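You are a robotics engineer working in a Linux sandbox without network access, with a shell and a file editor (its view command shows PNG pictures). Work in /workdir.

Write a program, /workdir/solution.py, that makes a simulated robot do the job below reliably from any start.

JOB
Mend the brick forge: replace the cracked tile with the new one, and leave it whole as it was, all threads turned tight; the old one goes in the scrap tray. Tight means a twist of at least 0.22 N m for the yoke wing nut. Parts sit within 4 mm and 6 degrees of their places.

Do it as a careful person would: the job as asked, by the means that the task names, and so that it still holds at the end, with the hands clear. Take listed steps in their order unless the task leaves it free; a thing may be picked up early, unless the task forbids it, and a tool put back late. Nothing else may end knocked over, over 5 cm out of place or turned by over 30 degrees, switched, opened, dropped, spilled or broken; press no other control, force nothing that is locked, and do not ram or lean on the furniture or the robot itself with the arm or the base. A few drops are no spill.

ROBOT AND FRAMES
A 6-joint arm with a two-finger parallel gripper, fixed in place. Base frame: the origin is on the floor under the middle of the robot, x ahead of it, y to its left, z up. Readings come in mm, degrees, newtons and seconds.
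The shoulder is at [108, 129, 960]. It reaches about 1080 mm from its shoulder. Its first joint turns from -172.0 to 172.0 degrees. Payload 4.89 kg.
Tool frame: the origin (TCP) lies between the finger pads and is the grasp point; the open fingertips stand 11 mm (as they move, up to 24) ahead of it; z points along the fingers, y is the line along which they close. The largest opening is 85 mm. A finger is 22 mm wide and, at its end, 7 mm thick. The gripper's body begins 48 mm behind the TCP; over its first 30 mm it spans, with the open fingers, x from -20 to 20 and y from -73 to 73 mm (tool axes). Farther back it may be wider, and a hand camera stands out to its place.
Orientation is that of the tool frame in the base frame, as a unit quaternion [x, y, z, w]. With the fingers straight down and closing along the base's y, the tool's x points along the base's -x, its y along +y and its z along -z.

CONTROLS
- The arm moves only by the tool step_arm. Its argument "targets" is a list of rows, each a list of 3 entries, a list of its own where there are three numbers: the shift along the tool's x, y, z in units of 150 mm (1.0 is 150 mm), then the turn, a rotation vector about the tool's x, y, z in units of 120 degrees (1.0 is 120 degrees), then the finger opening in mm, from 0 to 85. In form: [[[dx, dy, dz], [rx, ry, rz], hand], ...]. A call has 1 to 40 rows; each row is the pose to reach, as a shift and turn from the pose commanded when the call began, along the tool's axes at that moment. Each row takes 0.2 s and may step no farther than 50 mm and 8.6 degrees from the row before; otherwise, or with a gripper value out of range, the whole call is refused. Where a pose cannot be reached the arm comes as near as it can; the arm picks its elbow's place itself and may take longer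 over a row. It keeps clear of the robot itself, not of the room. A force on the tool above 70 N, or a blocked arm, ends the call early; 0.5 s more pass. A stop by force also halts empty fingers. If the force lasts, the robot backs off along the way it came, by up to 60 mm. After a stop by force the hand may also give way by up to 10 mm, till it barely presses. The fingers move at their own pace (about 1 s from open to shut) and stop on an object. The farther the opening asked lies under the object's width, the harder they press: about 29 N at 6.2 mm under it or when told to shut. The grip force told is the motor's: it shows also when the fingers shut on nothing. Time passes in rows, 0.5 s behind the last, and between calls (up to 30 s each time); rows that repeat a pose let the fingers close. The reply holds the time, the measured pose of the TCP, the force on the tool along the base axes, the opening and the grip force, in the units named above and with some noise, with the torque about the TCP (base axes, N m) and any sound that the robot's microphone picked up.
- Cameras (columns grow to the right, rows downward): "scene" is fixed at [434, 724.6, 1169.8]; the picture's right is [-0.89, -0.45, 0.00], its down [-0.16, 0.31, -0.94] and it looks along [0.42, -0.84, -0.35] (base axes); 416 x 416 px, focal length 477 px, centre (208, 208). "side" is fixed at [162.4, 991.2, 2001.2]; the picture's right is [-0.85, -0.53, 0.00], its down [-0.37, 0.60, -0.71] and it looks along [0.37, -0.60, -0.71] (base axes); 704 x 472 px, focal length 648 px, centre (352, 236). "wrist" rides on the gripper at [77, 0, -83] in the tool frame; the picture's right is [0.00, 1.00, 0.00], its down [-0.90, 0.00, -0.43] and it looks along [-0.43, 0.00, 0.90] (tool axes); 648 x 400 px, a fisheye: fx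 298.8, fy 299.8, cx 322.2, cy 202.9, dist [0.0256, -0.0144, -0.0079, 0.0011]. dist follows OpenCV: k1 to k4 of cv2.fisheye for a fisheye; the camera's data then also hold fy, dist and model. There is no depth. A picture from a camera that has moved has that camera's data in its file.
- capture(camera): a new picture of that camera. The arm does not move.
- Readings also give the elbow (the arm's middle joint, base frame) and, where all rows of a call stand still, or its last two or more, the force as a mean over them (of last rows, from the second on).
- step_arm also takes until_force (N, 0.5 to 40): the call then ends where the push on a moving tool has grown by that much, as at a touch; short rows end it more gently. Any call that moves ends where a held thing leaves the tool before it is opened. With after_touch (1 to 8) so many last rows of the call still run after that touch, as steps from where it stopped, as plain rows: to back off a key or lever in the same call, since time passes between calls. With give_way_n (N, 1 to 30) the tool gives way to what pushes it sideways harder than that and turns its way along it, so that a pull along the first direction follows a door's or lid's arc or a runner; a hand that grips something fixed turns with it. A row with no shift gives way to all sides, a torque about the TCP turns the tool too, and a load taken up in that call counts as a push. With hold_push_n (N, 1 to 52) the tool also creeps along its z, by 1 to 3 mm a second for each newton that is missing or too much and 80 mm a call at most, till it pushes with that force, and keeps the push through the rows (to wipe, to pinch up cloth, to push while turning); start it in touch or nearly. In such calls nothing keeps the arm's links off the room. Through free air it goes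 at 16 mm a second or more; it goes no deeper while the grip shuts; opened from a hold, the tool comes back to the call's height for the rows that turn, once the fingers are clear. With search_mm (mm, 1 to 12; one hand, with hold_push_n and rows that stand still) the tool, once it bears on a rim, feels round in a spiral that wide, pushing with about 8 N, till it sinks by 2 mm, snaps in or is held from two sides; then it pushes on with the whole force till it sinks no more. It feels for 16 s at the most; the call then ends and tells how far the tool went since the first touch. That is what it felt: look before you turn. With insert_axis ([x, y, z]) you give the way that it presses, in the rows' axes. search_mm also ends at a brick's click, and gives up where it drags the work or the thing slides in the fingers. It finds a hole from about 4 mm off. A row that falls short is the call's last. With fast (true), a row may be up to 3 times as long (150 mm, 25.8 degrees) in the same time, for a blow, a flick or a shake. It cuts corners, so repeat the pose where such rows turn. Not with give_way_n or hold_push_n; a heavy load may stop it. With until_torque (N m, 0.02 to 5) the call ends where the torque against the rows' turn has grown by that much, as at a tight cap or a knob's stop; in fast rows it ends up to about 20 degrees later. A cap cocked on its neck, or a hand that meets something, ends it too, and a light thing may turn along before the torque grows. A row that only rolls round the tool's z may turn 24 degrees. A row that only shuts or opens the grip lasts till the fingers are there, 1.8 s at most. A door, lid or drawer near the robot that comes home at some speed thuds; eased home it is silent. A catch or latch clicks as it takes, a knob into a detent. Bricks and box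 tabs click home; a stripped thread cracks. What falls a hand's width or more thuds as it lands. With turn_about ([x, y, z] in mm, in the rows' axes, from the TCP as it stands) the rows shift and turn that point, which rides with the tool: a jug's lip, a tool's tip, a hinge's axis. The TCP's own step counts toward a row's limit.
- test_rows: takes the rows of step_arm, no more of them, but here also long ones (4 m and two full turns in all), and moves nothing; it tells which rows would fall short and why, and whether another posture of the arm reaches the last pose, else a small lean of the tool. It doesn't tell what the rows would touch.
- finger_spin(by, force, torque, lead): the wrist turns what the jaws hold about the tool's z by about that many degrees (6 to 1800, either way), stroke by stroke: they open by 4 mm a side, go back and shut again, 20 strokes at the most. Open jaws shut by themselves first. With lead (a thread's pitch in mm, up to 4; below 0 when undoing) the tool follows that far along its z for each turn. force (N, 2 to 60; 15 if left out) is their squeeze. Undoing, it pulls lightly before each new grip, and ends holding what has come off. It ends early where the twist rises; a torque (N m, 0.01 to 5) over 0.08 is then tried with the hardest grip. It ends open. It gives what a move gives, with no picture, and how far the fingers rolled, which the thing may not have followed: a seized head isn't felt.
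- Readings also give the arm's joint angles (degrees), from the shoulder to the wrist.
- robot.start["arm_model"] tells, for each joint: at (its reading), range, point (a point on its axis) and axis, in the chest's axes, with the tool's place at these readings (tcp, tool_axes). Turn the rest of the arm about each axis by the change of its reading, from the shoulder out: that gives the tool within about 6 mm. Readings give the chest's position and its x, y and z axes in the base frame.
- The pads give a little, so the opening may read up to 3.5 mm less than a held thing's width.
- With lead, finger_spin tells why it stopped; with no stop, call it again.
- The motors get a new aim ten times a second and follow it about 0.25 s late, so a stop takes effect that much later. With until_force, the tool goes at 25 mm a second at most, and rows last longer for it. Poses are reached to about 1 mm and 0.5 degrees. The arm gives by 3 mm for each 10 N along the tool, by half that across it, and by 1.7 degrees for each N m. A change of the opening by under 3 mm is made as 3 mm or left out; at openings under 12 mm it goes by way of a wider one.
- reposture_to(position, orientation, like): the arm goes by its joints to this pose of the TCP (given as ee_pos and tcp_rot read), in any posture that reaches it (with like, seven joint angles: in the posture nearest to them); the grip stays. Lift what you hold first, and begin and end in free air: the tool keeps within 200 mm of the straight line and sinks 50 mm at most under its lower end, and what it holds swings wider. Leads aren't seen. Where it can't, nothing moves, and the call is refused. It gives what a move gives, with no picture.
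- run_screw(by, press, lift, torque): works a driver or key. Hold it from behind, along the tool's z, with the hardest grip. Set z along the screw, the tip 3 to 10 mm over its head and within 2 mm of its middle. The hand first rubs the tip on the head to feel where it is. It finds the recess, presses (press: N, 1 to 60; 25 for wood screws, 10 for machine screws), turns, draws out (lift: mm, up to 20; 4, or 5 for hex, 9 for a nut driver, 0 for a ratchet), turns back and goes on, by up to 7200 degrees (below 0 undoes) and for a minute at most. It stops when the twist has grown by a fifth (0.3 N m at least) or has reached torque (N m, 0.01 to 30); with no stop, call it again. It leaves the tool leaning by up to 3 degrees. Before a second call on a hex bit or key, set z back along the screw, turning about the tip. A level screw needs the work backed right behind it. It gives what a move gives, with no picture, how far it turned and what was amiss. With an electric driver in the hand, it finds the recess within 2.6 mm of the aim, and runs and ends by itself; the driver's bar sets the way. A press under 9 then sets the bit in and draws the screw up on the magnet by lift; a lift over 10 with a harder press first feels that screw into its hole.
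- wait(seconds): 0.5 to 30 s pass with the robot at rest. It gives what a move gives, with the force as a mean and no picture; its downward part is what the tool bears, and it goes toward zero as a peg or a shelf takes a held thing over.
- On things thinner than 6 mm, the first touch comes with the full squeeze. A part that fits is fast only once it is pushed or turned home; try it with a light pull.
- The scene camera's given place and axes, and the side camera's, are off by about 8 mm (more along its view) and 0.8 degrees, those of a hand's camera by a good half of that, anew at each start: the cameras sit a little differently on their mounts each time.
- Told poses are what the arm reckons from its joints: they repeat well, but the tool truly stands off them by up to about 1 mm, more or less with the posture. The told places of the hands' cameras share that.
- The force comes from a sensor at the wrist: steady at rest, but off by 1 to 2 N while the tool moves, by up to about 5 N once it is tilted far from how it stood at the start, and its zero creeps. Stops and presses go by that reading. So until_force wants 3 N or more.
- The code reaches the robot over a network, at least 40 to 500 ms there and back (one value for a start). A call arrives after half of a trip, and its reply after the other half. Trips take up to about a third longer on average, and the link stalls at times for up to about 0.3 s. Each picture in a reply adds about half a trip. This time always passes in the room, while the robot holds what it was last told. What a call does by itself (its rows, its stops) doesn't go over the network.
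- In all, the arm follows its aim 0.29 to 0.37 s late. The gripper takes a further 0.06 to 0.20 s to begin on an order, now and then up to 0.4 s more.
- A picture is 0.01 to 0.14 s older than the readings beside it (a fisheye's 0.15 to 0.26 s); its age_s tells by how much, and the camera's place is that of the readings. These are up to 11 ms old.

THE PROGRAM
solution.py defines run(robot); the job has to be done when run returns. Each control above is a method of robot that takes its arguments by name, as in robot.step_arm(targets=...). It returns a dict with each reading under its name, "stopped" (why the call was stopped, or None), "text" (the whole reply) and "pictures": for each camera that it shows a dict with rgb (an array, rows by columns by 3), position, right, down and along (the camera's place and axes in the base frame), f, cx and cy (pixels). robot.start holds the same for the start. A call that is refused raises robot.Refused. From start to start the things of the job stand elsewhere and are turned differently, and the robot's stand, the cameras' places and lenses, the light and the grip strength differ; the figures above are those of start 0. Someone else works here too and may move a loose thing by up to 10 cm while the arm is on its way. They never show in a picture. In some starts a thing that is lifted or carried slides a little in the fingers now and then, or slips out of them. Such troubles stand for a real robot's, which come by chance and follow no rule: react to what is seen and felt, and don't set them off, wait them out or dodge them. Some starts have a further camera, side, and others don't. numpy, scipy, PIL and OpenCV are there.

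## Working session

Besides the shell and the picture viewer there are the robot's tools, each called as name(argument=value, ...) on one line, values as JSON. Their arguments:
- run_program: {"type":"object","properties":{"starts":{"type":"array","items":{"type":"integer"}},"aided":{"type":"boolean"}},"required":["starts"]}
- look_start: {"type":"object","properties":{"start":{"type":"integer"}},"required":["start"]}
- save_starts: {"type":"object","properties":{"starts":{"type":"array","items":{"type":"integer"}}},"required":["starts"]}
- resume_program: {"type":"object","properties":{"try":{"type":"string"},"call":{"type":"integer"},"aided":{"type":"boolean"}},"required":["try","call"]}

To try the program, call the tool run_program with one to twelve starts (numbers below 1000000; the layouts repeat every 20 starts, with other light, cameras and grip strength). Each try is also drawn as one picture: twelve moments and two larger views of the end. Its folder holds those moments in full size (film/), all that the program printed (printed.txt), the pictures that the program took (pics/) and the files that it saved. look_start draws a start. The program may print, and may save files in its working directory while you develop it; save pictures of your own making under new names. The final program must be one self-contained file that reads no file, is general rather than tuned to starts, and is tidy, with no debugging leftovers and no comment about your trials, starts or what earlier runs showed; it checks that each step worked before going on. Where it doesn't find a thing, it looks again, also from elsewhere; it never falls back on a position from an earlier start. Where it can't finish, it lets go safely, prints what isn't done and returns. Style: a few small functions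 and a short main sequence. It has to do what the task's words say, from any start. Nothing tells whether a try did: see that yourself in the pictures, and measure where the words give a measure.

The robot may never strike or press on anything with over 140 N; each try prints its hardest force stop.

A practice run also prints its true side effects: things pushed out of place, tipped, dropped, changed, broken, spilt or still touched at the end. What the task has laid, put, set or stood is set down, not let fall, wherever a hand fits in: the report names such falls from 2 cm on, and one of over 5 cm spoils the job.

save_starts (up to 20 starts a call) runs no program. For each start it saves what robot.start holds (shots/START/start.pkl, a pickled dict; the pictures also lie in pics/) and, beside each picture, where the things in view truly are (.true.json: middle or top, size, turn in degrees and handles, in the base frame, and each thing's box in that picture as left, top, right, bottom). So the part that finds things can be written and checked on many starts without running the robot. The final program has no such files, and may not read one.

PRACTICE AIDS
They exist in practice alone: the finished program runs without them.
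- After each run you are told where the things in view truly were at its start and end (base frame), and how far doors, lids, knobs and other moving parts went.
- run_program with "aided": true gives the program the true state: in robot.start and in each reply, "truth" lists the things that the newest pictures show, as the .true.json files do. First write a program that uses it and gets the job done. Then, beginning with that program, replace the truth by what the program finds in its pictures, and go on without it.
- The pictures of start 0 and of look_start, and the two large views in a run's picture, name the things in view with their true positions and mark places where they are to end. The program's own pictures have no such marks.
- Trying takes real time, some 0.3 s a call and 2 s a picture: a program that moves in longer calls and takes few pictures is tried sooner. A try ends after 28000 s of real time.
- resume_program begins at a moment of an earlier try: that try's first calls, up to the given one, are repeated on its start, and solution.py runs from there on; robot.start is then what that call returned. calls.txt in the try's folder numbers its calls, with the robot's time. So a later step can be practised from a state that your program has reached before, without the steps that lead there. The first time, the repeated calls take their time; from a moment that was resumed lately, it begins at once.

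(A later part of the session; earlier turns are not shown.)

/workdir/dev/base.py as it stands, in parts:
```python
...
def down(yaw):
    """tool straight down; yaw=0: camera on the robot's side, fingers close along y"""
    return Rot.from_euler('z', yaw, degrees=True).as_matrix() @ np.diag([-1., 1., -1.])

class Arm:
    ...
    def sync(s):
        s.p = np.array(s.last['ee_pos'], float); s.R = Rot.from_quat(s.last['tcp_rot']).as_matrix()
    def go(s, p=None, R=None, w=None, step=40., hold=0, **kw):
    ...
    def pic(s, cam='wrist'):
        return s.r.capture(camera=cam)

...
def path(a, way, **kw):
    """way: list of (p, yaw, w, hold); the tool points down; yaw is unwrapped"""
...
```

resume_program(try="005_start15", call=126, aided=true)

```text
start 15: the program ran to its end; ended at 385 s after 94 calls; force stops 0; side effects: kiln nut is still touched; picture: runs/009_start15/film.png
truly, at the start (base frame, mm): brick forge frame middle [743.0, 86.0, 818.0], turned -90.0 degrees; new tile middle [671.0, 290.0, 750.0], turned 74.0 degrees; stepped wall brick middle [760.0, 47.0, 806.0], turned -90.0 degrees; stepped wall brick middle [760.0, 125.0, 806.0], turned 90.0 degrees; roof brick middle [760.0, 86.0, 876.0], turned -90.0 degrees; clamp yoke middle [760.0, 86.0, 879.0], turned -90.0 degrees; gas burner tube middle [760.0, 86.0, 935.0], turned -90.0 degrees; yoke wing nut middle [761.0, 166.0, 886.0], turned -90.0 degrees; yoke wing nut middle [760.0, 6.0, 886.0], turned -90.0 degrees; cracked tile middle [760.0, 86.0, 776.0], turned -90.0 degrees; scrap tray top [760.0, -135.0, 744.0], turned -90.0 degrees; scrap tray middle [760.0, -135.0, 755.0], turned -90.0 degrees; fire extinguisher middle [849.0, -425.0, 859.0], turned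 180.0 degrees
truly, at the end (base frame, mm): brick forge frame middle [742.0, 86.0, 818.0], turned -90.0 degrees; new tile middle [671.0, 290.0, 750.0], turned 74.0 degrees; stepped wall brick middle [760.0, 47.0, 806.0], turned -90.0 degrees; stepped wall brick middle [760.0, 125.0, 806.0], turned 90.0 degrees; roof brick middle [760.0, 86.0, 876.0], turned -90.0 degrees; clamp yoke middle [760.0, 86.0, 879.0], turned -90.0 degrees; gas burner tube middle [610.0, 390.0, 821.0], turned -90.0 degrees; yoke wing nut middle [760.0, 166.0, 886.0], turned 39.0 degrees; yoke wing nut middle [760.0, 6.0, 886.0], turned -90.0 degrees; cracked tile middle [760.0, 86.0, 776.0], turned -90.0 degrees; scrap tray top [760.0, -135.0, 744.0], turned -90.0 degrees; brick forge leaflet middle [1052.0, 197.0, 873.0], turned -86.0 degrees; polishing paste pot middle [805.0, 465.0, 764.0], turned -90.0 degrees; scrap tray middle [760.0, -135.0, 755.0], turned -90.0 degrees; brass wire brush middle [674.0, 465.0, 746.0], turned -180.0 degrees; honing oil bottle middle [890.0, 465.0, 790.0], turned -90.0 degrees
5.8, 900.7]|F: [0.2, -0.5, 0.5]|Fm: [0.36, -0.49, 0.58]|T: [0.03, -0.05, 0.04]|w: 15.7
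turn 11 0 time: 367.1|p: [760.7, 165.6, 900.5]|F: [0.2, -0.6, 1.4]|Fm: [0.17, -0.47, 0.81]|T: [0.03, 0.02, 0.04]|w: 15.7
turn 11 -45 time: 368.9|p: [760.6, 165.4, 900.4]|F: [-0.2, -0.2, 0.7]|Fm: [-0.24, -0.19, 0.81]|T: [-0.01, 0.0, 0.02]|w: 15.7
turn 11 -90 time: 370.7|p: [760.2, 165.3, 900.4]|F: [-2.4, -2.1, 1.1]|Fm: [-2.33, -2.2, 0.93]|T: [-0.14, 0.15, 0.07]|w: 15.7
    yoke wing nut [760.0, 166.0, 886.0] [40.0, 17.0, 22.0] 68.0 0 {}
    yoke wing nut [760.0, 6.0, 886.0] [40.0, 17.0, 22.0] -90.0 0 {}
turn 12 45 time: 378.2|p: [760.6, 165.9, 900.2]|F: [0.2, 0.9, 1.5]|Fm: [0.18, 0.29, 0.42]|T: [-0.1, 0.04, 0.04]|w: 16.3|stopped in row 5: the torque grew by the amount asked; the commanded p
    yoke wing nut [760.0, 166.0, 886.0] [40.0, 17.0, 22.0] 40.0 0 {}
    yoke wing nut [760.0, 6.0, 886.0] [40.0, 17.0, 22.0] -90.0 0 {}
time: 378.2
ee_pos: [760.6, 165.9, 900.2]
tcp_rot: [-0.476, 0.88, 0.0, 0.003]
contact_force: [0.2, 0.9, 1.5]
mean force: [0.18, 0.29, 0.42]
ft_torque: [-0.1, 0.04, 0.04]
gripper_width: 16.3
grip_force: 32.8
joint angles: [2.6, 35.9, 0.0, 78.6, 114.8, 89.9, -54.2]
elbow: [307.8, 17.9, 1303.9]
joints allow a turn about the tool's z of: [230.0, -120.0]
chest position: [-0.0, 0.2, 960.3]
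chest axes: [[1.0, 0.0, 0.0], [0.0, 1.0, 0.0], [0.0, 0.0, 1.0]]
stopped in row 5: the torque grew by the amount asked; the commanded pose is now the measured one
more 53.8 time: 379.9|p: [760.6, 165.9, 900.2]|F: [-0.3, 0.4, 1.1]|Fm: [0.44, 0.36, 0.67]|T: [-0.12, -0.03, 0.19]|w: 16.3
    yoke wing nut [760.0, 166.0, 886.0] [40.0, 17.0, 22.0] 40.0 0 {}
    yoke wing nut [760.0, 6.0, 886.0] [40.0, 17.0, 22.0] -90.0 0 {}
more 50.8 time: 381.7|p: [760.7, 165.9, 900.2]|F: [0.2, 0.6, 0.9]|Fm: [0.09, 0.3, 0.85]|T: [0.0, 0.06, 0.18]|w: 16.3
    yoke wing nut [760.0, 166.0, 886.0] [40.0, 17.0, 22.0] 39.0 0 {}
    yoke wing nut [760.0, 6.0, 886.0] [40.0, 17.0, 22.0] -90.0 0 {}
more 47.8 time: 383.4|p: [760.7, 165.9, 900.2]|F: [-0.3, 0.4, 2.2]|Fm: [0.24, 0.46, 1.22]|T: [0.01, 0.11, 0.14]|w: 16.6
    yoke wing nut [760.0, 166.0, 886.0] [40.0, 17.0, 22.0] 39.0 0 {}
    yoke wing nut [760.0, 6.0, 886.0] [40.0, 17.0, 22.0] -90.0 0 {}
more 44.8 time: 385.2|p: [760.7, 165.9, 900.2]|F: [0.0, -0.1, 0.8]|Fm: [-0.26, -0.46, 1.02]|T: [0.1, 0.01, 0.15]|w: 16.6
    yoke wing nut [760.0, 166.0, 886.0] [40.0, 17.0, 22.0] 39.0 0 {}
    yoke wing nut [760.0, 6.0, 886.0] [40.0, 17.0, 22.0] -90.0 0 {}
```

```bash
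cd /workdir/runs/009*; grep -v "760.0, 6.0\|^chest\|^elbow\|^joint" printed.txt | sed 's/yoke wing nut//; s/\[40.0, 17.0, 22.0\]//' | cut -c1-200 | head -60
```

```text
servo (0, 0) [[0.1, -0.1, 0.5]]
down time: 215.2|p: [760.4, 165.4, 908.9]|F: [0.1, 0.3, 1.8]|T: [-0.1, 0.0, 0.01]|w: 15.7|stopped in row 5: Fe
     [760.0, 166.0, 893.0]  68.0 0 {}
servo (1, 0) [[-0.3, -0.7, -0.4], [0.2, -0.2, -0.5]]
down time: 220.4|p: [761.3, 165.7, 921.5]|F: [-0.6, -0.6, -0.3]|T: [0.11, 0.05, -0.02]|w: 15.7|stopped in row 4: Fe
     [761.0, 166.0, 906.0]  68.0 0 {}
servo (0, 1) [[0.2, -0.6, -0.2], [-0.5, 0.0, -0.2], [0.4, 0.3, 0.4], [0.2, 0.0, -0.1]]
down time: 228.2|p: [760.2, 165.8, 909.3]|F: [0.4, -0.6, 2.1]|T: [-0.04, 0.01, 0.0]|w: 15.7|stopped in row 5: Fe
     [760.0, 166.0, 893.0]  68.0 0 {}
servo (-1.6, 0) [[0.9, -0.1, 0.0], [-0.6, -0.2, -0.2], [0.8, -0.2, 0.4], [-0.5, -0.4, 0.4]]
down time: 235.7|p: [758.4, 165.5, 922.8]|F: [0.0, 0.4, 1.2]|T: [-0.04, -0.06, 0.0]|w: 15.7|stopped in row 3: Fe
     [758.0, 166.0, 907.0]  68.0 0 {}
servo (0, -1.6) [[0.0, 0.4, -0.1], [0.1, -0.3, 0.6], [-0.2, -0.6, -0.4], [0.4, 0.1, -0.2]]
down time: 242.8|p: [761.0, 164.1, 922.7]|F: [0.5, -0.4, 1.6]|T: [0.08, 0.0, 0.0]|w: 15.7|stopped in row 3: Fe
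     [761.0, 165.0, 907.0]  68.0 0 {}
servo (2.2, 0) [[-0.5, 0.3, 0.6], [0.3, -0.7, -0.5], [-0.5, 0.0, 0.7], [1.0, -0.1, -0.9]]
down time: 250.1|p: [763.5, 165.8, 922.7]|F: [0.7, 1.0, 1.2]|T: [-0.12, 0.04, 0.0]|w: 15.7|stopped in row 3: Fe
     [764.0, 166.0, 907.0]  68.0 0 {}
servo  [[0.0, -0.5, 0.0], [-0.1, 0.9, 0.0], [0.1, -0.8, -0.3], [0.0, 0.8, -0.5]]
time: 263.2
ee_pos: [760.0, 166.0, 909.1]
tcp_rot: [0.707, -0.707, 0.001, -0.002]
contact_force: [0.4, -0.5, 2.2]
mean force: [-0.1, 0.22, 7.1]
ft_torque: [0.04, -0.01, -0.01]
gripper_width: 15.7
grip_force: 32.9
the tool went since the first touch: [-2.4, -2.6, -13.4]
stopped in row 5: it sank and bears again, or is held from two sides; the commanded pose is now the measured one
     [760.0, 166.0, 893.0]  68.0 0 {}
down time: 264.5|p: [760.0, 166.0, 909.1]|F: [0.2, -0.5, 2.0]|T: [0.08, 0.01, -0.01]|w: 15.7|stopped in row 3: Fe
turn 0 -90 time: 267.5|p: [760.3, 165.3, 908.5]|F: [-2.6, -1.5, 1.1]|Fm: [-2.35, -1.93, 0.81]|T: [-0.17, -0.03, 0.03]|w: 15.7
     [760.0, 166.0, 893.0]  -112.0 0 {}
turn 1 -90 time: 276.7|p: [760.0, 165.4, 907.6]|F: [-1.9, -2.3, 0.4]|Fm: [-2.3, -2.01, 0.64]|T: [-0.13, 0.18, 0.04]|w: 15.7
     [760.0, 166.0, 892.0]  67.0 0 {}
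turn 2 -90 time: 285.6|p: [760.0, 165.4, 907.1]|F: [-2.4, -1.3, 1.6]|Fm: [-2.29, -1.55, 1.25]|T: [-0.21, 0.12, 0.03]|w: 15.7
     [760.0, 166.0, 892.0]  -113.0 0 {}
turn 3 -90 time: 294.4|p: [760.1, 165.2, 906.4]|F: [-2.9, -2.4, 0.9]|Fm: [-2.84, -2.21, 0.96]|T: [-0.02, -0.03, 0.03]|w: 15.7
     [760.0, 166.0, 891.0]  68.0 0 {}
turn 4 -90 time: 303.3|p: [760.2, 165.1, 905.4]|F: [-2.4, -2.4, 1.3]|Fm: [-2.41, -2.08, 1.12]|T: [-0.05, 0.16, 0.04]|w: 15.7
     [760.0, 166.0, 890.0]  -113.0 0 {}
turn 5 -90 time: 312.2|p: [760.1, 165.2, 904.7]|F: [-2.9, -2.6, 1.5]|Fm: [-2.95, -2.55, 0.95]|T: [-0.01, 0.06, 0.04]|w: 15.7
     [760.0, 166.0, 890.0]  67.0 0 {}
turn 6 -90 time: 321.5|p: [760.2, 165.3, 904.0]|F: [-2.8, -2.1, 0.8]|Fm: [-2.78, -2.06, 0.72]|T: [-0.08, 0.03, 0.04]|w: 15.7
     [760.0, 166.0, 889.0]  -112.0 0 {}
turn 7 -90 time: 330.4|p: [760.2, 165.6, 903.1]|F: [-2.6, -1.8, 1.2]|Fm: [-2.41, -1.81, 0.89]|T: [-0.13, 0.1, 0.04]|w: 15.7
     [760.0, 166.0, 888.0]  67.0 0 {}
turn 8 -90 time: 339.1|p: [760.1, 165.2, 902.3]|F: [-3.5, -2.0, 1.0]|Fm: [-3.21, -2.56, 0.58]|T: [-0.07, -0.02, 0.04]|w: 15.7
     [760.0, 166.0, 888.0]  -113.0 0 {}
turn 9 -90 time: 348.7|p: [760.1, 165.4, 901.6]|F: [-2.8, -3.2, 0.9]|Fm: [-2.63, -2.49, 0.82]|T: [0.1, 0.0, 0.02]|w: 15.7
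     [760.0, 166.0, 887.0]  67.0 0 {}
turn 10 -90 time: 357.6|p: [760.3, 165.5, 900.8]|F: [-2.1, -2.1, 1.0]|Fm: [-2.02, -2.28, 1.26]|T: [-0.13, 0.16, 0.03]|w: 15.7
     [760.0, 166.0, 887.0]  -112.0 0 {}
turn 11 45 time: 365.3|p: [760.6, 165.8, 900.7]|F: [0.2, -0.5, 0.5]|Fm: [0.36, -0.49, 0.58]|T: [0.03, -0.05, 0.04]|w: 15.7
turn 11 0 time: 367.1|p: [760.7, 165.6, 900.5]|F: [0.2, -0.6, 1.4]|Fm: [0.17, -0.47, 0.81]|T: [0.03, 0.02, 0.04]|w: 15.7
turn 11 -45 time: 368.9|p: [760.6, 165.4, 900.4]|F: [-0.2, -0.2, 0.7]|Fm: [-0.24, -0.19, 0.81]|T: [-0.01, 0.0, 0.02]|w: 15.7
turn 11 -90 time: 370.7|p: [760.2, 165.3, 900.4]|F: [-2.4, -2.1, 1.1]|Fm: [-2.33, -2.2, 0.93]|T: [-0.14, 0.15, 0.07]|w: 15.7
     [760.0, 166.0, 886.0]  68.0 0 {}
turn 12 45 time: 378.2|p: [760.6, 165.9, 900.2]|F: [0.2, 0.9, 1.5]|Fm: [0.18, 0.29, 0.42]|T: [-0.1, 0.04, 0.04]|w: 16.3|stopped in row 5: the torque grew by the amount asked; the commanded p
     [760.0, 166.0, 886.0]  40.0 0 {}
```

```bash
cd /workdir/dev; tail -1 ../runs/009*/calls.txt; cat > ex8.py <<'E'
def run(robot):
    a = Arm(robot); a.w = 0; a.yaw = 44.8; a.R = down(44.8)
    for k in range(22):
        r = path(a, [(a.p, a.yaw - 4, 0, 2)]); 
        t = [t for t in (a.pic() if k % 2 else r)['truth'] if 'nut' in t['name'] and t['centre'][1] > 100]
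        print('%.1f' % a.yaw, r['ft_torque'], r['gripper_width'], r['contact_force'], t[0]['yaw'] if t else None, t[0]['centre'] if t else None, [k for k in r if 'sound' in k or 'heard' in k])
        if r['ft_torque'][2] > 0.7: break
    print(r['text'])
E
cat base.py ex8.py > ../solution.py
```

```text
220 385.3 s capture
```

resume_program(try="009_start15", call=220, aided=true)

```text
start 15: the program ran to its end; ended at 407 s after 24 calls; force stops 0; side effects: kiln nut is still touched; picture: runs/010_start15/film.png
truly, at the start (base frame, mm): brick forge frame middle [743.0, 86.0, 818.0], turned -90.0 degrees; new tile middle [671.0, 290.0, 750.0], turned 74.0 degrees; stepped wall brick middle [760.0, 47.0, 806.0], turned -90.0 degrees; stepped wall brick middle [760.0, 125.0, 806.0], turned 90.0 degrees; roof brick middle [760.0, 86.0, 876.0], turned -90.0 degrees; clamp yoke middle [760.0, 86.0, 879.0], turned -90.0 degrees; gas burner tube middle [760.0, 86.0, 935.0], turned -90.0 degrees; yoke wing nut middle [761.0, 166.0, 886.0], turned -90.0 degrees; yoke wing nut middle [760.0, 6.0, 886.0], turned -90.0 degrees; cracked tile middle [760.0, 86.0, 776.0], turned -90.0 degrees; scrap tray top [760.0, -135.0, 744.0], turned -90.0 degrees; scrap tray middle [760.0, -135.0, 755.0], turned -90.0 degrees; fire extinguisher middle [849.0, -425.0, 859.0], turned 180.0 degrees
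truly, at the end (base frame, mm): brick forge frame middle [742.0, 86.0, 818.0], turned -90.0 degrees; new tile middle [671.0, 290.0, 750.0], turned 74.0 degrees; stepped wall brick middle [760.0, 47.0, 806.0], turned -90.0 degrees; stepped wall brick middle [760.0, 125.0, 806.0], turned 90.0 degrees; roof brick middle [760.0, 86.0, 876.0], turned -90.0 degrees; clamp yoke middle [760.0, 86.0, 879.0], turned -90.0 degrees; gas burner tube middle [610.0, 390.0, 821.0], turned -90.0 degrees; yoke wing nut middle [760.0, 166.0, 886.0], turned 15.0 degrees; yoke wing nut middle [760.0, 6.0, 886.0], turned -90.0 degrees; cracked tile middle [760.0, 86.0, 776.0], turned -90.0 degrees; scrap tray top [760.0, -135.0, 744.0], turned -90.0 degrees; brick forge leaflet middle [1052.0, 197.0, 873.0], turned -86.0 degrees; polishing paste pot middle [805.0, 465.0, 764.0], turned -90.0 degrees; scrap tray middle [760.0, -135.0, 755.0], turned -90.0 degrees; brass wire brush middle [674.0, 465.0, 746.0], turned -180.0 degrees; honing oil bottle middle [890.0, 465.0, 790.0], turned -90.0 degrees
40.8 [0.01, -0.02, 0.15] 16.6 [-0.3, 0.0, 0.8] 39.0 [760.0, 166.0, 886.0] []
36.8 [-0.01, -0.02, 0.13] 16.6 [-0.3, -0.3, 1.4] 39.0 [760.0, 166.0, 886.0] []
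32.8 [0.01, -0.07, 0.1] 16.6 [-0.5, -0.3, 0.8] 39.0 [760.0, 166.0, 886.0] []
28.8 [-0.05, 0.06, 0.03] 16.6 [-0.2, 0.2, 0.6] 39.0 [760.0, 166.0, 886.0] []
24.8 [0.0, -0.03, -0.01] 16.3 [0.3, -0.1, 0.9] 39.0 [760.0, 166.0, 886.0] []
20.8 [0.03, 0.04, -0.06] 16.3 [0.8, -0.2, 0.8] 39.0 [760.0, 166.0, 886.0] []
16.8 [0.0, 0.06, 0.01] 16.0 [-0.3, 0.0, 0.8] 39.0 [760.0, 166.0, 886.0] []
12.8 [0.06, 0.0, 0.14] 15.7 [-0.1, -0.3, 0.5] 39.0 [760.0, 166.0, 886.0] []
8.8 [-0.05, 0.12, 0.3] 16.0 [-0.3, 0.1, 1.4] 38.0 [760.0, 166.0, 886.0] []
4.8 [-0.1, -0.12, 0.37] 16.0 [0.4, 0.4, 0.8] 35.0 [760.0, 166.0, 886.0] []
0.8 [-0.11, -0.02, 0.49] 16.3 [1.0, 0.4, 0.8] 32.0 [760.0, 166.0, 886.0] []
-3.2 [0.1, -0.12, 0.46] 16.3 [0.1, -0.9, 0.4] 29.0 [760.0, 166.0, 886.0] []
-7.2 [-0.02, 0.22, 0.47] 16.3 [-0.5, -0.6, 1.5] 25.0 [760.0, 166.0, 886.0] []
-11.2 [-0.15, 0.01, 0.61] 16.6 [2.1, 0.5, 1.0] 22.0 [760.0, 166.0, 886.0] []
-15.2 [0.27, -0.24, 0.65] 16.6 [-0.6, -1.2, 1.8] 19.0 [760.0, 166.0, 886.0] []
-19.2 [-0.1, 0.32, 0.72] 17.3 [1.6, -0.2, 0.5] 15.0 [760.0, 166.0, 886.0] []
time: 407.3
ee_pos: [760.0, 165.7, 900.6]
tcp_rot: [0.137, 0.991, 0.0, 0.001]
contact_force: [1.6, -0.2, 0.5]
mean force: [0.05, -0.54, 1.2]
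ft_torque: [-0.1, 0.32, 0.72]
gripper_width: 17.3
grip_force: 33.2
joint angles: [2.6, 36.0, 0.0, 78.4, 114.4, 90.1, 18.3]
elbow: [308.9, 17.9, 1304.0]
joints allow a turn about the tool's z of: [150.0, -190.0]
chest position: [-0.0, 0.2, 960.3]
chest axes: [[1.0, 0.0, 0.0], [0.0, 1.0, 0.0], [0.0, 0.0, 1.0]]
```

```bash
cd /workdir/dev; cat > ex9.py <<'E'
def run(robot):
    a = Arm(robot); log = []
    def shot(p, R=None):
        a.sync(); r = a.go(p, R, hold=2, step=48); s = a.pic(); log.append((r['ee_pos'], r['tcp_rot'], r['gripper_width'], s['truth'], 'out of reach' in r['text'])); return s
    T = {t['name']: t for t in shot([660, 60, 1120], down(0))['truth']}
    c = np.array(T['roof brick']['centre']) * [1, 1, 0]; yaw = T['roof brick']['yaw'] + 90
    tilt = lambda d: Rot.from_euler('y', -d, degrees=True).as_matrix()
    shot(c + [-60, -170, 1060], down(0))
    shot(c + [-30, 0, 1050], down(80))
    shot(c + [0, 0, 1050], down(0))
    shot(c + [-30, 0, 1050], down(-80))
    shot(c + [-90, 200, 1060], down(0))
    shot(c + [-150, 0, 1030], tilt(15) @ down(0))
    a.go(a.p + [0, 0, 40])
    t = np.array(T['new tile']['centre']); ty = (T['new tile']['yaw'] + 180) % 180 - 90
    a.go([t[0] - 40, t[1], 1050], down(0))
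    shot([t[0] - 10, t[1], 900], down(ty / 2))
    shot([t[0] - 10, t[1], 830], down(ty))
    pickle.dump(log, open('log.pkl', 'wb'))
    print([l[4] for l in log])
E
cat base.py ex9.py > ../solution.py
```

```text
(no output)
```

run_program(starts=[0,1,2,3,4,5,7,10,12,13,14,19], aided=true)

```text
start 0: the program ran to its end; ended at 28 s after 20 calls; force stops 0; side effects: none; picture: runs/011_start0/film.png
truly, at the start (base frame, mm): brick forge frame middle [807.0, 39.0, 818.0], turned -67.0 degrees; new tile middle [720.0, 271.0, 750.0], turned -66.0 degrees; stepped wall brick middle [838.0, 10.0, 806.0], turned -67.0 degrees; stepped wall brick middle [807.0, 82.0, 806.0], turned 113.0 degrees; roof brick middle [823.0, 46.0, 876.0], turned -67.0 degrees; clamp yoke middle [823.0, 46.0, 879.0], turned -67.0 degrees; gas burner tube middle [823.0, 46.0, 935.0], turned -67.0 degrees; yoke wing nut middle [791.0, 120.0, 886.0], turned -67.0 degrees; yoke wing nut middle [854.0, -28.0, 886.0], turned -67.0 degrees; cracked tile middle [823.0, 46.0, 776.0], turned -67.0 degrees; scrap tray top [810.0, -185.0, 744.0], turned -90.0 degrees
truly, at the end (base frame, mm): brick forge frame middle [807.0, 39.0, 818.0], turned -67.0 degrees; new tile middle [720.0, 271.0, 750.0], turned -66.0 degrees; stepped wall brick middle [838.0, 10.0, 806.0], turned -67.0 degrees; stepped wall brick middle [807.0, 82.0, 806.0], turned 113.0 degrees; roof brick middle [823.0, 46.0, 876.0], turned -67.0 degrees; clamp yoke middle [823.0, 46.0, 879.0], turned -67.0 degrees; gas burner tube middle [823.0, 46.0, 935.0], turned -67.0 degrees; yoke wing nut middle [791.0, 120.0, 886.0], turned -67.0 degrees; cracked tile middle [823.0, 46.0, 776.0],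 turned -67.0 degrees; scrap tray top [810.0, -185.0, 744.0], turned -90.0 degrees; brass wire brush middle [724.0, 415.0, 746.0], turned -180.0 degrees; polishing paste pot middle [855.0, 415.0, 764.0], turned -90.0 degrees; fine bench stone middle [710.0, 505.0, 761.0], turned -90.0 degrees; coarse slip stone middle [665.0, 505.0, 746.0], turned 0.0 degrees; honing oil bottle middle [940.0, 415.0, 790.0], turned -90.0 degrees; coarse bench stone middle [710.0, 640.0, 761.0], turned -90.0 degrees
[False, False, False, False, False, False, False, False, False]

start 1: the program ran to its end; ended at 32 s after 20 calls; force stops 0; side effects: none; picture: runs/011_start1/film.png
truly, at the start (base frame, mm): brick forge frame middle [858.0, 47.0, 818.0], turned -90.0 degrees; new tile middle [893.0, 220.0, 750.0], turned -67.0 degrees; stepped wall brick middle [875.0, 8.0, 806.0], turned -90.0 degrees; stepped wall brick middle [876.0, 86.0, 806.0], turned 90.0 degrees; roof brick middle [876.0, 47.0, 876.0], turned -90.0 degrees; clamp yoke middle [876.0, 47.0, 879.0], turned -90.0 degrees; gas burner tube middle [875.0, 47.0, 935.0], turned -90.0 degrees; yoke wing nut middle [876.0, 127.0, 886.0], turned -90.0 degrees; yoke wing nut middle [875.0, -33.0, 886.0], turned -90.0 degrees; cracked tile middle [876.0, 47.0, 776.0], turned -90.0 degrees; scrap tray top [860.0, -185.0, 744.0], turned -90.0 degrees
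truly, at the end (base frame, mm): brick forge frame middle [858.0, 47.0, 818.0], turned -90.0 degrees; new tile middle [893.0, 220.0, 750.0], turned -67.0 degrees; stepped wall brick middle [875.0, 8.0, 806.0], turned -90.0 degrees; stepped wall brick middle [876.0, 86.0, 806.0], turned 90.0 degrees; roof brick middle [876.0, 47.0, 876.0], turned -90.0 degrees; clamp yoke middle [876.0, 47.0, 879.0], turned -90.0 degrees; gas burner tube middle [875.0, 47.0, 935.0], turned -90.0 degrees; yoke wing nut middle [876.0, 127.0, 886.0], turned -90.0 degrees; yoke wing nut middle [875.0, -33.0, 886.0], turned -90.0 degrees; cracked tile middle [876.0, 47.0, 776.0], turned -90.0 degrees; scrap tray top [860.0, -185.0, 744.0], turned -90.0 degrees; polishing paste pot middle [905.0, 415.0, 764.0], turned -90.0 degrees; honing oil bottle middle [990.0, 415.0, 790.0], turned -90.0 degrees; brass wire brush middle [774.0, 415.0, 746.0], turned -180.0 degrees; brick forge leaflet middle [1121.0, 17.0, 873.0], turned -87.0 degrees; fine bench stone middle [760.0, 505.0, 761.0], turned -90.0 degrees
[False, False, False, False, False, False, False, False, False]

start 2: the program ran to its end; ended at 37 s after 20 calls; force stops 0; side effects: none; picture: runs/011_start2/film.png
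truly, at the start (base frame, mm): brick forge frame middle [729.0, -10.0, 818.0], turned -122.0 degrees; new tile middle [779.0, 224.0, 750.0], turned -6.0 degrees; stepped wall brick middle [724.0, -52.0, 806.0], turned -122.0 degrees; stepped wall brick middle [765.0, 14.0, 806.0], turned 58.0 degrees; back brick middle [795.0, -50.0, 815.0], turned -122.0 degrees; roof brick middle [744.0, -19.0, 876.0], turned -122.0 degrees; clamp yoke middle [744.0, -19.0, 879.0], turned -122.0 degrees; gas burner tube middle [744.0, -19.0, 935.0], turned -122.0 degrees; yoke wing nut middle [786.0, 49.0, 886.0], turned -122.0 degrees; yoke wing nut middle [702.0, -87.0, 886.0], turned -122.0 degrees; cracked tile middle [744.0, -19.0, 776.0], turned -122.0 degrees; scrap tray top [810.0, -235.0, 744.0], turned -90.0 degrees; door middle [49.0, -596.0, 999.0], turned to 0.0 degrees (shut 0.0, open 100.0)
truly, at the end (base frame, mm): brick forge frame middle [729.0, -10.0, 818.0], turned -122.0 degrees; new tile middle [779.0, 224.0, 750.0], turned -6.0 degrees; stepped wall brick middle [724.0, -52.0, 806.0], turned -122.0 degrees; stepped wall brick middle [765.0, 14.0, 806.0], turned 58.0 degrees; back brick middle [795.0, -50.0, 815.0], turned -122.0 degrees; roof brick middle [744.0, -19.0, 876.0], turned -122.0 degrees; clamp yoke middle [744.0, -19.0, 879.0], turned -122.0 degrees; gas burner tube middle [744.0, -19.0, 935.0], turned -122.0 degrees; yoke wing nut middle [786.0, 49.0, 886.0], turned -122.0 degrees; yoke wing nut middle [702.0, -87.0, 886.0], turned -122.0 degrees; cracked tile middle [744.0, -19.0, 776.0], turned -122.0 degrees; scrap tray top [810.0, -235.0, 744.0], turned -90.0 degrees; brass wire brush middle [724.0, 365.0, 746.0], turned -180.0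 degrees; polishing paste pot middle [855.0, 365.0, 764.0], turned -90.0 degrees; honing oil bottle middle [940.0, 365.0, 790.0], turned -90.0 degrees; fine bench stone middle [710.0, 455.0, 761.0], turned -90.0 degrees
truly, parts that move: door turns from 0 (shut) to 100 (open) degrees: 0 at the start, 0 to 0 on the way, 0 at the end
[False, False, False, False, False, False, False, False, False]

start 3: the program ran to its end; ended at 28 s after 20 calls; force stops 0; side effects: none; picture: runs/011_start3/film.png
truly, at the start (base frame, mm): brick forge frame middle [793.0, -20.0, 818.0], turned -76.0 degrees; new tile middle [761.0, 174.0, 750.0], turned -98.0 degrees; stepped wall brick middle [819.0, -53.0, 806.0], turned -76.0 degrees; stepped wall brick middle [801.0, 22.0, 806.0], turned 104.0 degrees; roof brick middle [810.0, -15.0, 876.0], turned -76.0 degrees; clamp yoke middle [810.0, -15.0, 879.0], turned -76.0 degrees; gas burner tube middle [810.0, -15.0, 935.0], turned -76.0 degrees; yoke wing nut middle [791.0, 62.0, 886.0], turned -76.0 degrees; yoke wing nut middle [829.0, -93.0, 886.0], turned -76.0 degrees; cracked tile middle [810.0, -15.0, 776.0], turned -76.0 degrees; scrap tray top [810.0, -285.0, 744.0], turned -90.0 degrees
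truly, at the end (base frame, mm): brick forge frame middle [793.0, -20.0, 818.0], turned -76.0 degrees; new tile middle [761.0, 174.0, 750.0], turned -98.0 degrees; stepped wall brick middle [819.0, -53.0, 806.0], turned -76.0 degrees; stepped wall brick middle [801.0, 22.0, 806.0], turned 104.0 degrees; roof brick middle [810.0, -15.0, 876.0], turned -76.0 degrees; clamp yoke middle [810.0, -15.0, 879.0], turned -76.0 degrees; gas burner tube middle [810.0, -15.0, 935.0], turned -76.0 degrees; yoke wing nut middle [791.0, 62.0, 886.0], turned -76.0 degrees; yoke wing nut middle [829.0, -93.0, 886.0], turned -76.0 degrees; cracked tile middle [810.0, -15.0, 776.0], turned -76.0 degrees; scrap tray top [810.0, -285.0, 744.0], turned -90.0 degrees; brass wire brush middle [724.0, 315.0, 746.0], turned -180.0 degrees; polishing paste pot middle [855.0, 315.0, 764.0], turned -90.0 degrees; honing oil bottle middle [940.0, 315.0, 790.0], turned -90.0 degrees; fine bench stone middle [710.0, 405.0, 761.0], turned -90.0 degrees; coarse slip stone middle [665.0, 405.0, 746.0], turned 0.0 degrees
[False, False, False, False, False, False, False, False, False]

start 4: the program ran to its end; ended at 31 s after 20 calls; force stops 0; side effects: none; picture: runs/011_start4/film.png
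truly, at the start (base frame, mm): brick forge frame middle [798.0, 31.0, 818.0], turned -90.0 degrees; new tile middle [876.0, 285.0, 750.0], turned -22.0 degrees; stepped wall brick middle [815.0, -8.0, 806.0], turned -90.0 degrees; stepped wall brick middle [815.0, 70.0, 806.0], turned 90.0 degrees; roof brick middle [815.0, 31.0, 876.0], turned -90.0 degrees; clamp yoke middle [815.0, 31.0, 879.0], turned -90.0 degrees; gas burner tube middle [815.0, 31.0, 935.0], turned -90.0 degrees; yoke wing nut middle [816.0, 111.0, 886.0], turned -90.0 degrees; yoke wing nut middle [815.0, -49.0, 886.0], turned -90.0 degrees; cracked tile middle [815.0, 31.0, 776.0], turned -90.0 degrees; scrap tray top [760.0, -185.0, 744.0], turned -90.0 degrees; coarse slip stone middle [615.0, 505.0, 746.0], turned 0.0 degrees; brass wire brush middle [674.0, 415.0, 746.0], turned -180.0 degrees
truly, at the end (base frame, mm): brick forge frame middle [798.0, 31.0, 818.0], turned -90.0 degrees; new tile middle [876.0, 285.0, 750.0], turned -22.0 degrees; stepped wall brick middle [815.0, -8.0, 806.0], turned -90.0 degrees; stepped wall brick middle [815.0, 70.0, 806.0], turned 90.0 degrees; roof brick middle [815.0, 31.0, 876.0], turned -90.0 degrees; clamp yoke middle [815.0, 31.0, 879.0], turned -90.0 degrees; gas burner tube middle [815.0, 31.0, 935.0], turned -90.0 degrees; yoke wing nut middle [816.0, 111.0, 886.0], turned -90.0 degrees; yoke wing nut middle [815.0, -49.0, 886.0], turned -90.0 degrees; cracked tile middle [815.0, 31.0, 776.0], turned -90.0 degrees; scrap tray top [760.0, -185.0, 744.0], turned -90.0 degrees; honing oil bottle middle [890.0, 415.0, 790.0], turned -90.0 degrees; polishing paste pot middle [805.0, 415.0, 764.0], turned -90.0 degrees; brass wire brush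 middle [674.0, 415.0, 746.0], turned -180.0 degrees; fine bench stone middle [660.0, 505.0, 761.0], turned -90.0 degrees; honing caddy middle [805.0, 645.0, 755.0], turned -90.0 degrees
[False, False, False, False, False, False, False, False, False]

start 5: the program ran to its end; ended at 30 s after 20 calls; force stops 0; side effects: none; picture: runs/011_start5/film.png
truly, at the start (base frame, mm): brick forge frame middle [770.0, 145.0, 818.0], turned -69.0 degrees; new tile middle [767.0, 402.0, 750.0], turned 135.0 degrees; stepped wall brick middle [800.0, 115.0, 806.0], turned -69.0 degrees; stepped wall brick middle [772.0, 188.0, 806.0], turned 111.0 degrees; roof brick middle [786.0, 151.0, 876.0], turned -69.0 degrees; clamp yoke middle [786.0, 151.0, 879.0], turned -69.0 degrees; gas burner tube middle [786.0, 151.0, 935.0], turned -69.0 degrees; yoke wing nut middle [758.0, 226.0, 886.0], turned -69.0 degrees; yoke wing nut middle [815.0, 77.0, 886.0], turned -69.0 degrees; cracked tile middle [786.0, 151.0, 776.0], turned -69.0 degrees; scrap tray top [710.0, -85.0, 744.0], turned -90.0 degrees; fire extinguisher middle [799.0, -375.0, 859.0], turned 180.0 degrees
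truly, at the end (base frame, mm): brick forge frame middle [770.0, 145.0, 818.0], turned -69.0 degrees; new tile middle [767.0, 402.0, 750.0], turned 135.0 degrees; stepped wall brick middle [800.0, 115.0, 806.0], turned -69.0 degrees; stepped wall brick middle [772.0, 188.0, 806.0], turned 111.0 degrees; roof brick middle [786.0, 151.0, 876.0], turned -69.0 degrees; clamp yoke middle [786.0, 151.0, 879.0], turned -69.0 degrees; gas burner tube middle [786.0, 151.0, 935.0], turned -69.0 degrees; yoke wing nut middle [758.0, 226.0, 886.0], turned -69.0 degrees; yoke wing nut middle [815.0, 77.0, 886.0], turned -69.0 degrees; cracked tile middle [786.0, 151.0, 776.0], turned -69.0 degrees; scrap tray top [710.0, -85.0, 744.0], turned -90.0 degrees; polishing paste pot middle [755.0, 515.0, 764.0], turned -90.0 degrees; honing oil bottle middle [840.0, 515.0, 790.0], turned -90.0 degrees; brass wire brush middle [624.0, 515.0, 746.0], turned -180.0 degrees; fine bench stone middle [610.0, 605.0, 761.0], turned -90.0 degrees; coarse slip stone middle [565.0, 605.0, 746.0], turned 0.0 degrees
[False, False, False, False, False, False, False, False, False]

start 7: the program ran to its end; ended at 32 s after 20 calls; force stops 0; side effects: none; picture: runs/011_start7/film.png
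truly, at the start (base frame, mm): brick forge frame middle [720.0, 1.0, 818.0], turned -101.0 degrees; new tile middle [697.0, 280.0, 750.0], turned -56.0 degrees; stepped wall brick middle [730.0, -41.0, 806.0], turned -101.0 degrees; stepped wall brick middle [745.0, 36.0, 806.0], turned 79.0 degrees; roof brick middle [738.0, -2.0, 876.0], turned -101.0 degrees; clamp yoke middle [738.0, -2.0, 879.0], turned -101.0 degrees; gas burner tube middle [737.0, -2.0, 935.0], turned -101.0 degrees; yoke wing nut middle [753.0, 76.0, 886.0], turned -101.0 degrees; yoke wing nut middle [723.0, -81.0, 886.0], turned -101.0 degrees; cracked tile middle [738.0, -2.0, 776.0], turned -101.0 degrees; scrap tray top [660.0, -185.0, 744.0], turned -90.0 degrees; brass wire brush middle [574.0, 415.0, 746.0], turned -180.0 degrees; fine bench stone middle [560.0, 505.0, 761.0], turned -90.0 degrees; coarse slip stone middle [515.0, 505.0, 746.0], turned 0.0 degrees; polishing paste pot middle [705.0, 415.0, 764.0], turned -90.0 degrees; honing oil bottle middle [790.0, 415.0, 790.0], turned -90.0 degrees
truly, at the end (base frame, mm): brick forge frame middle [720.0, 1.0, 818.0], turned -101.0 degrees; new tile middle [697.0, 280.0, 750.0], turned -56.0 degrees; stepped wall brick middle [730.0, -41.0, 806.0], turned -101.0 degrees; stepped wall brick middle [745.0, 36.0, 806.0], turned 79.0 degrees; roof brick middle [738.0, -2.0, 876.0], turned -101.0 degrees; clamp yoke middle [738.0, -2.0, 879.0], turned -101.0 degrees; gas burner tube middle [737.0, -2.0, 935.0], turned -101.0 degrees; yoke wing nut middle [753.0, 76.0, 886.0], turned -101.0 degrees; yoke wing nut middle [723.0, -81.0, 886.0], turned -101.0 degrees; cracked tile middle [738.0, -2.0, 776.0], turned -101.0 degrees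; scrap tray top [660.0, -185.0, 744.0], turned -90.0 degrees; polishing paste pot middle [705.0, 415.0, 764.0], turned -90.0 degrees; honing oil bottle middle [790.0, 415.0, 790.0], turned -90.0 degrees; brass wire brush middle [574.0, 415.0, 746.0], turned -180.0 degrees; fine bench stone middle [560.0, 505.0, 761.0], turned -90.0 degrees; coarse slip stone middle [515.0, 505.0, 746.0], turned 0.0 degrees
[False, False, False, False, False, False, False, False, False]

start 10: the program ran to its end; ended at 34 s after 20 calls; force stops 0; side effects: none; picture: runs/011_start10/film.png
truly, at the start (base frame, mm): brick forge frame middle [851.0, -65.0, 818.0], turned -95.0 degrees; new tile middle [761.0, 141.0, 750.0], turned -99.0 degrees; stepped wall brick middle [866.0, -105.0, 806.0], turned -95.0 degrees; stepped wall brick middle [872.0, -27.0, 806.0], turned 85.0 degrees; roof brick middle [869.0, -66.0, 876.0], turned -95.0 degrees; clamp yoke middle [869.0, -66.0, 879.0], turned -95.0 degrees; gas burner tube middle [869.0, -66.0, 935.0], turned -95.0 degrees; yoke wing nut middle [875.0, 14.0, 886.0], turned -95.0 degrees; yoke wing nut middle [862.0, -146.0, 886.0], turned -95.0 degrees; cracked tile middle [869.0, -66.0, 776.0], turned -95.0 degrees; scrap tray top [810.0, -285.0, 744.0], turned -90.0 degrees
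truly, at the end (base frame, mm): brick forge frame middle [851.0, -65.0, 818.0], turned -95.0 degrees; new tile middle [761.0, 141.0, 750.0], turned -99.0 degrees; stepped wall brick middle [866.0, -105.0, 806.0], turned -95.0 degrees; stepped wall brick middle [872.0, -27.0, 806.0], turned 85.0 degrees; roof brick middle [869.0, -66.0, 876.0], turned -95.0 degrees; clamp yoke middle [869.0, -66.0, 879.0], turned -95.0 degrees; gas burner tube middle [869.0, -66.0, 935.0], turned -95.0 degrees; yoke wing nut middle [875.0, 14.0, 886.0], turned -95.0 degrees; yoke wing nut middle [862.0, -146.0, 886.0], turned -95.0 degrees; cracked tile middle [869.0, -66.0, 776.0], turned -95.0 degrees; scrap tray top [810.0, -285.0, 744.0], turned -90.0 degrees; brass wire brush middle [724.0, 315.0, 746.0], turned -180.0 degrees; polishing paste pot middle [855.0, 315.0, 764.0], turned -90.0 degrees; honing oil bottle middle [940.0, 315.0, 790.0], turned -90.0 degrees; fine bench stone middle [710.0, 405.0, 761.0], turned -90.0 degrees; coarse slip stone middle [665.0, 405.0, 746.0], turned 0.0 degrees
[False, False, False, False, False, False, False, False, False]

start 12: the program ran to its end; ended at 27 s after 20 calls; force stops 0; side effects: none; picture: runs/011_start12/film.png
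truly, at the start (base frame, mm): brick forge frame middle [783.0, 142.0, 818.0], turned -70.0 degrees; new tile middle [844.0, 351.0, 750.0], turned 66.0 degrees; stepped wall brick middle [813.0, 112.0, 806.0], turned -70.0 degrees; stepped wall brick middle [785.0, 185.0, 806.0], turned 110.0 degrees; roof brick middle [799.0, 148.0, 876.0], turned -70.0 degrees; clamp yoke middle [799.0, 148.0, 879.0], turned -70.0 degrees; gas burner tube middle [799.0, 148.0, 935.0], turned -70.0 degrees; yoke wing nut middle [771.0, 223.0, 886.0], turned -70.0 degrees; yoke wing nut middle [827.0, 73.0, 886.0], turned -70.0 degrees; cracked tile middle [799.0, 148.0, 776.0], turned -70.0 degrees; scrap tray top [810.0, -135.0, 744.0], turned -90.0 degrees
truly, at the end (base frame, mm): brick forge frame middle [783.0, 142.0, 818.0], turned -70.0 degrees; new tile middle [844.0, 351.0, 750.0], turned 66.0 degrees; stepped wall brick middle [813.0, 112.0, 806.0], turned -70.0 degrees; stepped wall brick middle [785.0, 185.0, 806.0], turned 110.0 degrees; roof brick middle [799.0, 148.0, 876.0], turned -70.0 degrees; clamp yoke middle [799.0, 148.0, 879.0], turned -70.0 degrees; gas burner tube middle [799.0, 148.0, 935.0], turned -70.0 degrees; yoke wing nut middle [771.0, 223.0, 886.0], turned -70.0 degrees; yoke wing nut middle [827.0, 73.0, 886.0], turned -70.0 degrees; cracked tile middle [799.0, 148.0, 776.0], turned -70.0 degrees; scrap tray top [810.0, -135.0, 744.0], turned -90.0 degrees; polishing paste pot middle [855.0, 465.0, 764.0], turned -90.0 degrees; honing oil bottle middle [940.0, 465.0, 790.0], turned -90.0 degrees; brass wire brush middle [724.0, 465.0, 746.0], turned -180.0 degrees; fine bench stone middle [710.0, 555.0, 761.0], turned -90.0 degrees; coarse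 slip stone middle [665.0, 555.0, 746.0], turned 0.0 degrees
[False, False, False, False, False, False, False, False, False]

start 13: the program ran to its end; ended at 32 s after 20 calls; force stops 0; side effects: none; picture: runs/011_start13/film.png
truly, at the start (base frame, mm): brick forge frame middle [827.0, 37.0, 818.0], turned -86.0 degrees; new tile middle [934.0, 261.0, 750.0], turned 116.0 degrees; stepped wall brick middle [847.0, -1.0, 806.0], turned -86.0 degrees; stepped wall brick middle [842.0, 77.0, 806.0], turned 94.0 degrees; back brick middle [904.0, 42.0, 815.0], turned -86.0 degrees; roof brick middle [844.0, 38.0, 876.0], turned -86.0 degrees; clamp yoke middle [844.0, 38.0, 879.0], turned -86.0 degrees; gas burner tube middle [844.0, 38.0, 935.0], turned -86.0 degrees; yoke wing nut middle [839.0, 118.0, 886.0], turned -86.0 degrees; yoke wing nut middle [850.0, -42.0, 886.0], turned -86.0 degrees; cracked tile middle [844.0, 38.0, 776.0], turned -86.0 degrees; scrap tray top [860.0, -185.0, 744.0], turned -90.0 degrees
truly, at the end (base frame, mm): brick forge frame middle [827.0, 37.0, 818.0], turned -86.0 degrees; new tile middle [934.0, 261.0, 750.0], turned 116.0 degrees; stepped wall brick middle [847.0, -1.0, 806.0], turned -86.0 degrees; stepped wall brick middle [842.0, 77.0, 806.0], turned 94.0 degrees; back brick middle [904.0, 42.0, 815.0], turned -86.0 degrees; roof brick middle [844.0, 38.0, 876.0], turned -86.0 degrees; clamp yoke middle [844.0, 38.0, 879.0], turned -86.0 degrees; gas burner tube middle [844.0, 38.0, 935.0], turned -86.0 degrees; yoke wing nut middle [839.0, 118.0, 886.0], turned -86.0 degrees; yoke wing nut middle [850.0, -42.0, 886.0], turned -86.0 degrees; cracked tile middle [844.0, 38.0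, 776.0], turned -86.0 degrees; scrap tray top [860.0, -185.0, 744.0], turned -90.0 degrees; polishing paste pot middle [905.0, 415.0, 764.0], turned -90.0 degrees; honing oil bottle middle [990.0, 415.0, 790.0], turned -90.0 degrees; brass wire brush middle [774.0, 415.0, 746.0], turned -180.0 degrees; fine bench stone middle [760.0, 505.0, 761.0], turned -90.0 degrees
[False, False, False, False, False, False, False, False, False]

start 14: the program ran to its end; ended at 32 s after 20 calls; force stops 0; side effects: none; picture: runs/011_start14/film.png
truly, at the start (base frame, mm): brick forge frame middle [743.0, 75.0, 818.0], turned -77.0 degrees; new tile middle [654.0, 354.0, 750.0], turned 73.0 degrees; stepped wall brick middle [768.0, 41.0, 806.0], turned -77.0 degrees; stepped wall brick middle [751.0, 117.0, 806.0], turned 103.0 degrees; roof brick middle [759.0, 79.0, 876.0], turned -77.0 degrees; clamp yoke middle [759.0, 79.0, 879.0], turned -77.0 degrees; gas burner tube middle [759.0, 79.0, 935.0], turned -77.0 degrees; yoke wing nut middle [741.0, 157.0, 886.0], turned -77.0 degrees; yoke wing nut middle [778.0, 1.0, 886.0], turned -77.0 degrees; cracked tile middle [760.0, 79.0, 776.0], turned -77.0 degrees; scrap tray top [710.0, -135.0, 744.0], turned -90.0 degrees; scrap tray middle [710.0, -135.0, 755.0], turned -90.0 degrees
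truly, at the end (base frame, mm): brick forge frame middle [743.0, 75.0, 818.0], turned -77.0 degrees; new tile middle [654.0, 354.0, 750.0], turned 73.0 degrees; stepped wall brick middle [768.0, 41.0, 806.0], turned -77.0 degrees; stepped wall brick middle [751.0, 117.0, 806.0], turned 103.0 degrees; roof brick middle [759.0, 79.0, 876.0], turned -77.0 degrees; clamp yoke middle [759.0, 79.0, 879.0], turned -77.0 degrees; gas burner tube middle [759.0, 79.0, 935.0], turned -77.0 degrees; yoke wing nut middle [741.0, 157.0, 886.0], turned -77.0 degrees; yoke wing nut middle [778.0, 1.0, 886.0], turned -77.0 degrees; cracked tile middle [760.0, 79.0, 776.0], turned -77.0 degrees; scrap tray top [710.0, -135.0, 744.0], turned -90.0 degrees; brass wire brush middle [624.0, 465.0, 746.0], turned -180.0 degrees; polishing paste pot middle [755.0, 465.0, 764.0], turned -90.0 degrees; fine bench stone middle [610.0, 555.0, 761.0], turned -90.0 degrees; honing oil bottle middle [840.0, 465.0, 790.0], turned -90.0 degrees; coarse slip stone middle [565.0, 555.0, 746.0], turned 0.0 degrees
[False, False, False, False, False, False, False, False, False]

start 19: the program ran to its end; ended at 37 s after 20 calls; force stops 0; side effects: none; picture: runs/011_start19/film.png
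truly, at the start (base frame, mm): brick forge frame middle [864.0, -60.0, 818.0], turned -61.0 degrees; new tile middle [838.0, 198.0, 750.0], turned 21.0 degrees; stepped wall brick middle [898.0, -85.0, 806.0], turned -61.0 degrees; stepped wall brick middle [860.0, -17.0, 806.0], turned 119.0 degrees; back brick middle [932.0, -22.0, 815.0], turned -61.0 degrees; roof brick middle [879.0, -51.0, 876.0], turned -61.0 degrees; clamp yoke middle [879.0, -51.0, 879.0], turned -61.0 degrees; gas burner tube middle [879.0, -51.0, 935.0], turned -61.0 degrees; yoke wing nut middle [840.0, 19.0, 886.0], turned -61.0 degrees; yoke wing nut middle [918.0, -121.0, 886.0], turned -61.0 degrees; cracked tile middle [879.0, -51.0, 776.0], turned -61.0 degrees; scrap tray top [860.0, -285.0, 744.0], turned -90.0 degrees
truly, at the end (base frame, mm): brick forge frame middle [864.0, -60.0, 818.0], turned -61.0 degrees; new tile middle [838.0, 198.0, 750.0], turned 21.0 degrees; stepped wall brick middle [898.0, -85.0, 806.0], turned -61.0 degrees; stepped wall brick middle [860.0, -17.0, 806.0], turned 119.0 degrees; roof brick middle [879.0, -51.0, 876.0], turned -61.0 degrees; clamp yoke middle [879.0, -51.0, 879.0], turned -61.0 degrees; gas burner tube middle [879.0, -51.0, 935.0], turned -61.0 degrees; yoke wing nut middle [840.0, 19.0, 886.0], turned -61.0 degrees; yoke wing nut middle [918.0, -121.0, 886.0], turned -61.0 degrees; cracked tile middle [879.0, -51.0, 776.0], turned -61.0 degrees; scrap tray top [860.0, -285.0, 744.0], turned -90.0 degrees; polishing paste pot middle [905.0, 315.0, 764.0], turned -90.0 degrees; brass wire brush middle [774.0, 315.0, 746.0], turned -180.0 degrees; honing oil bottle middle [990.0, 315.0, 790.0], turned -90.0 degrees; fine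 bench stone middle [760.0, 405.0, 761.0], turned -90.0 degrees; coarse slip stone middle [715.0, 405.0, 746.0], turned 0.0 degrees
[False, False, False, False, False, False, False, False, False]
```

```bash
ls /workdir/runs
```

```text
002_start17
003_start15
004_start15
005_start15
006_start15
007_start15
008_start15
009_start15
010_start15
011_start0
011_start1
011_start10
011_start12
011_start13
011_start14
011_start19
011_start2
011_start3
011_start4
011_start5
011_start7
```

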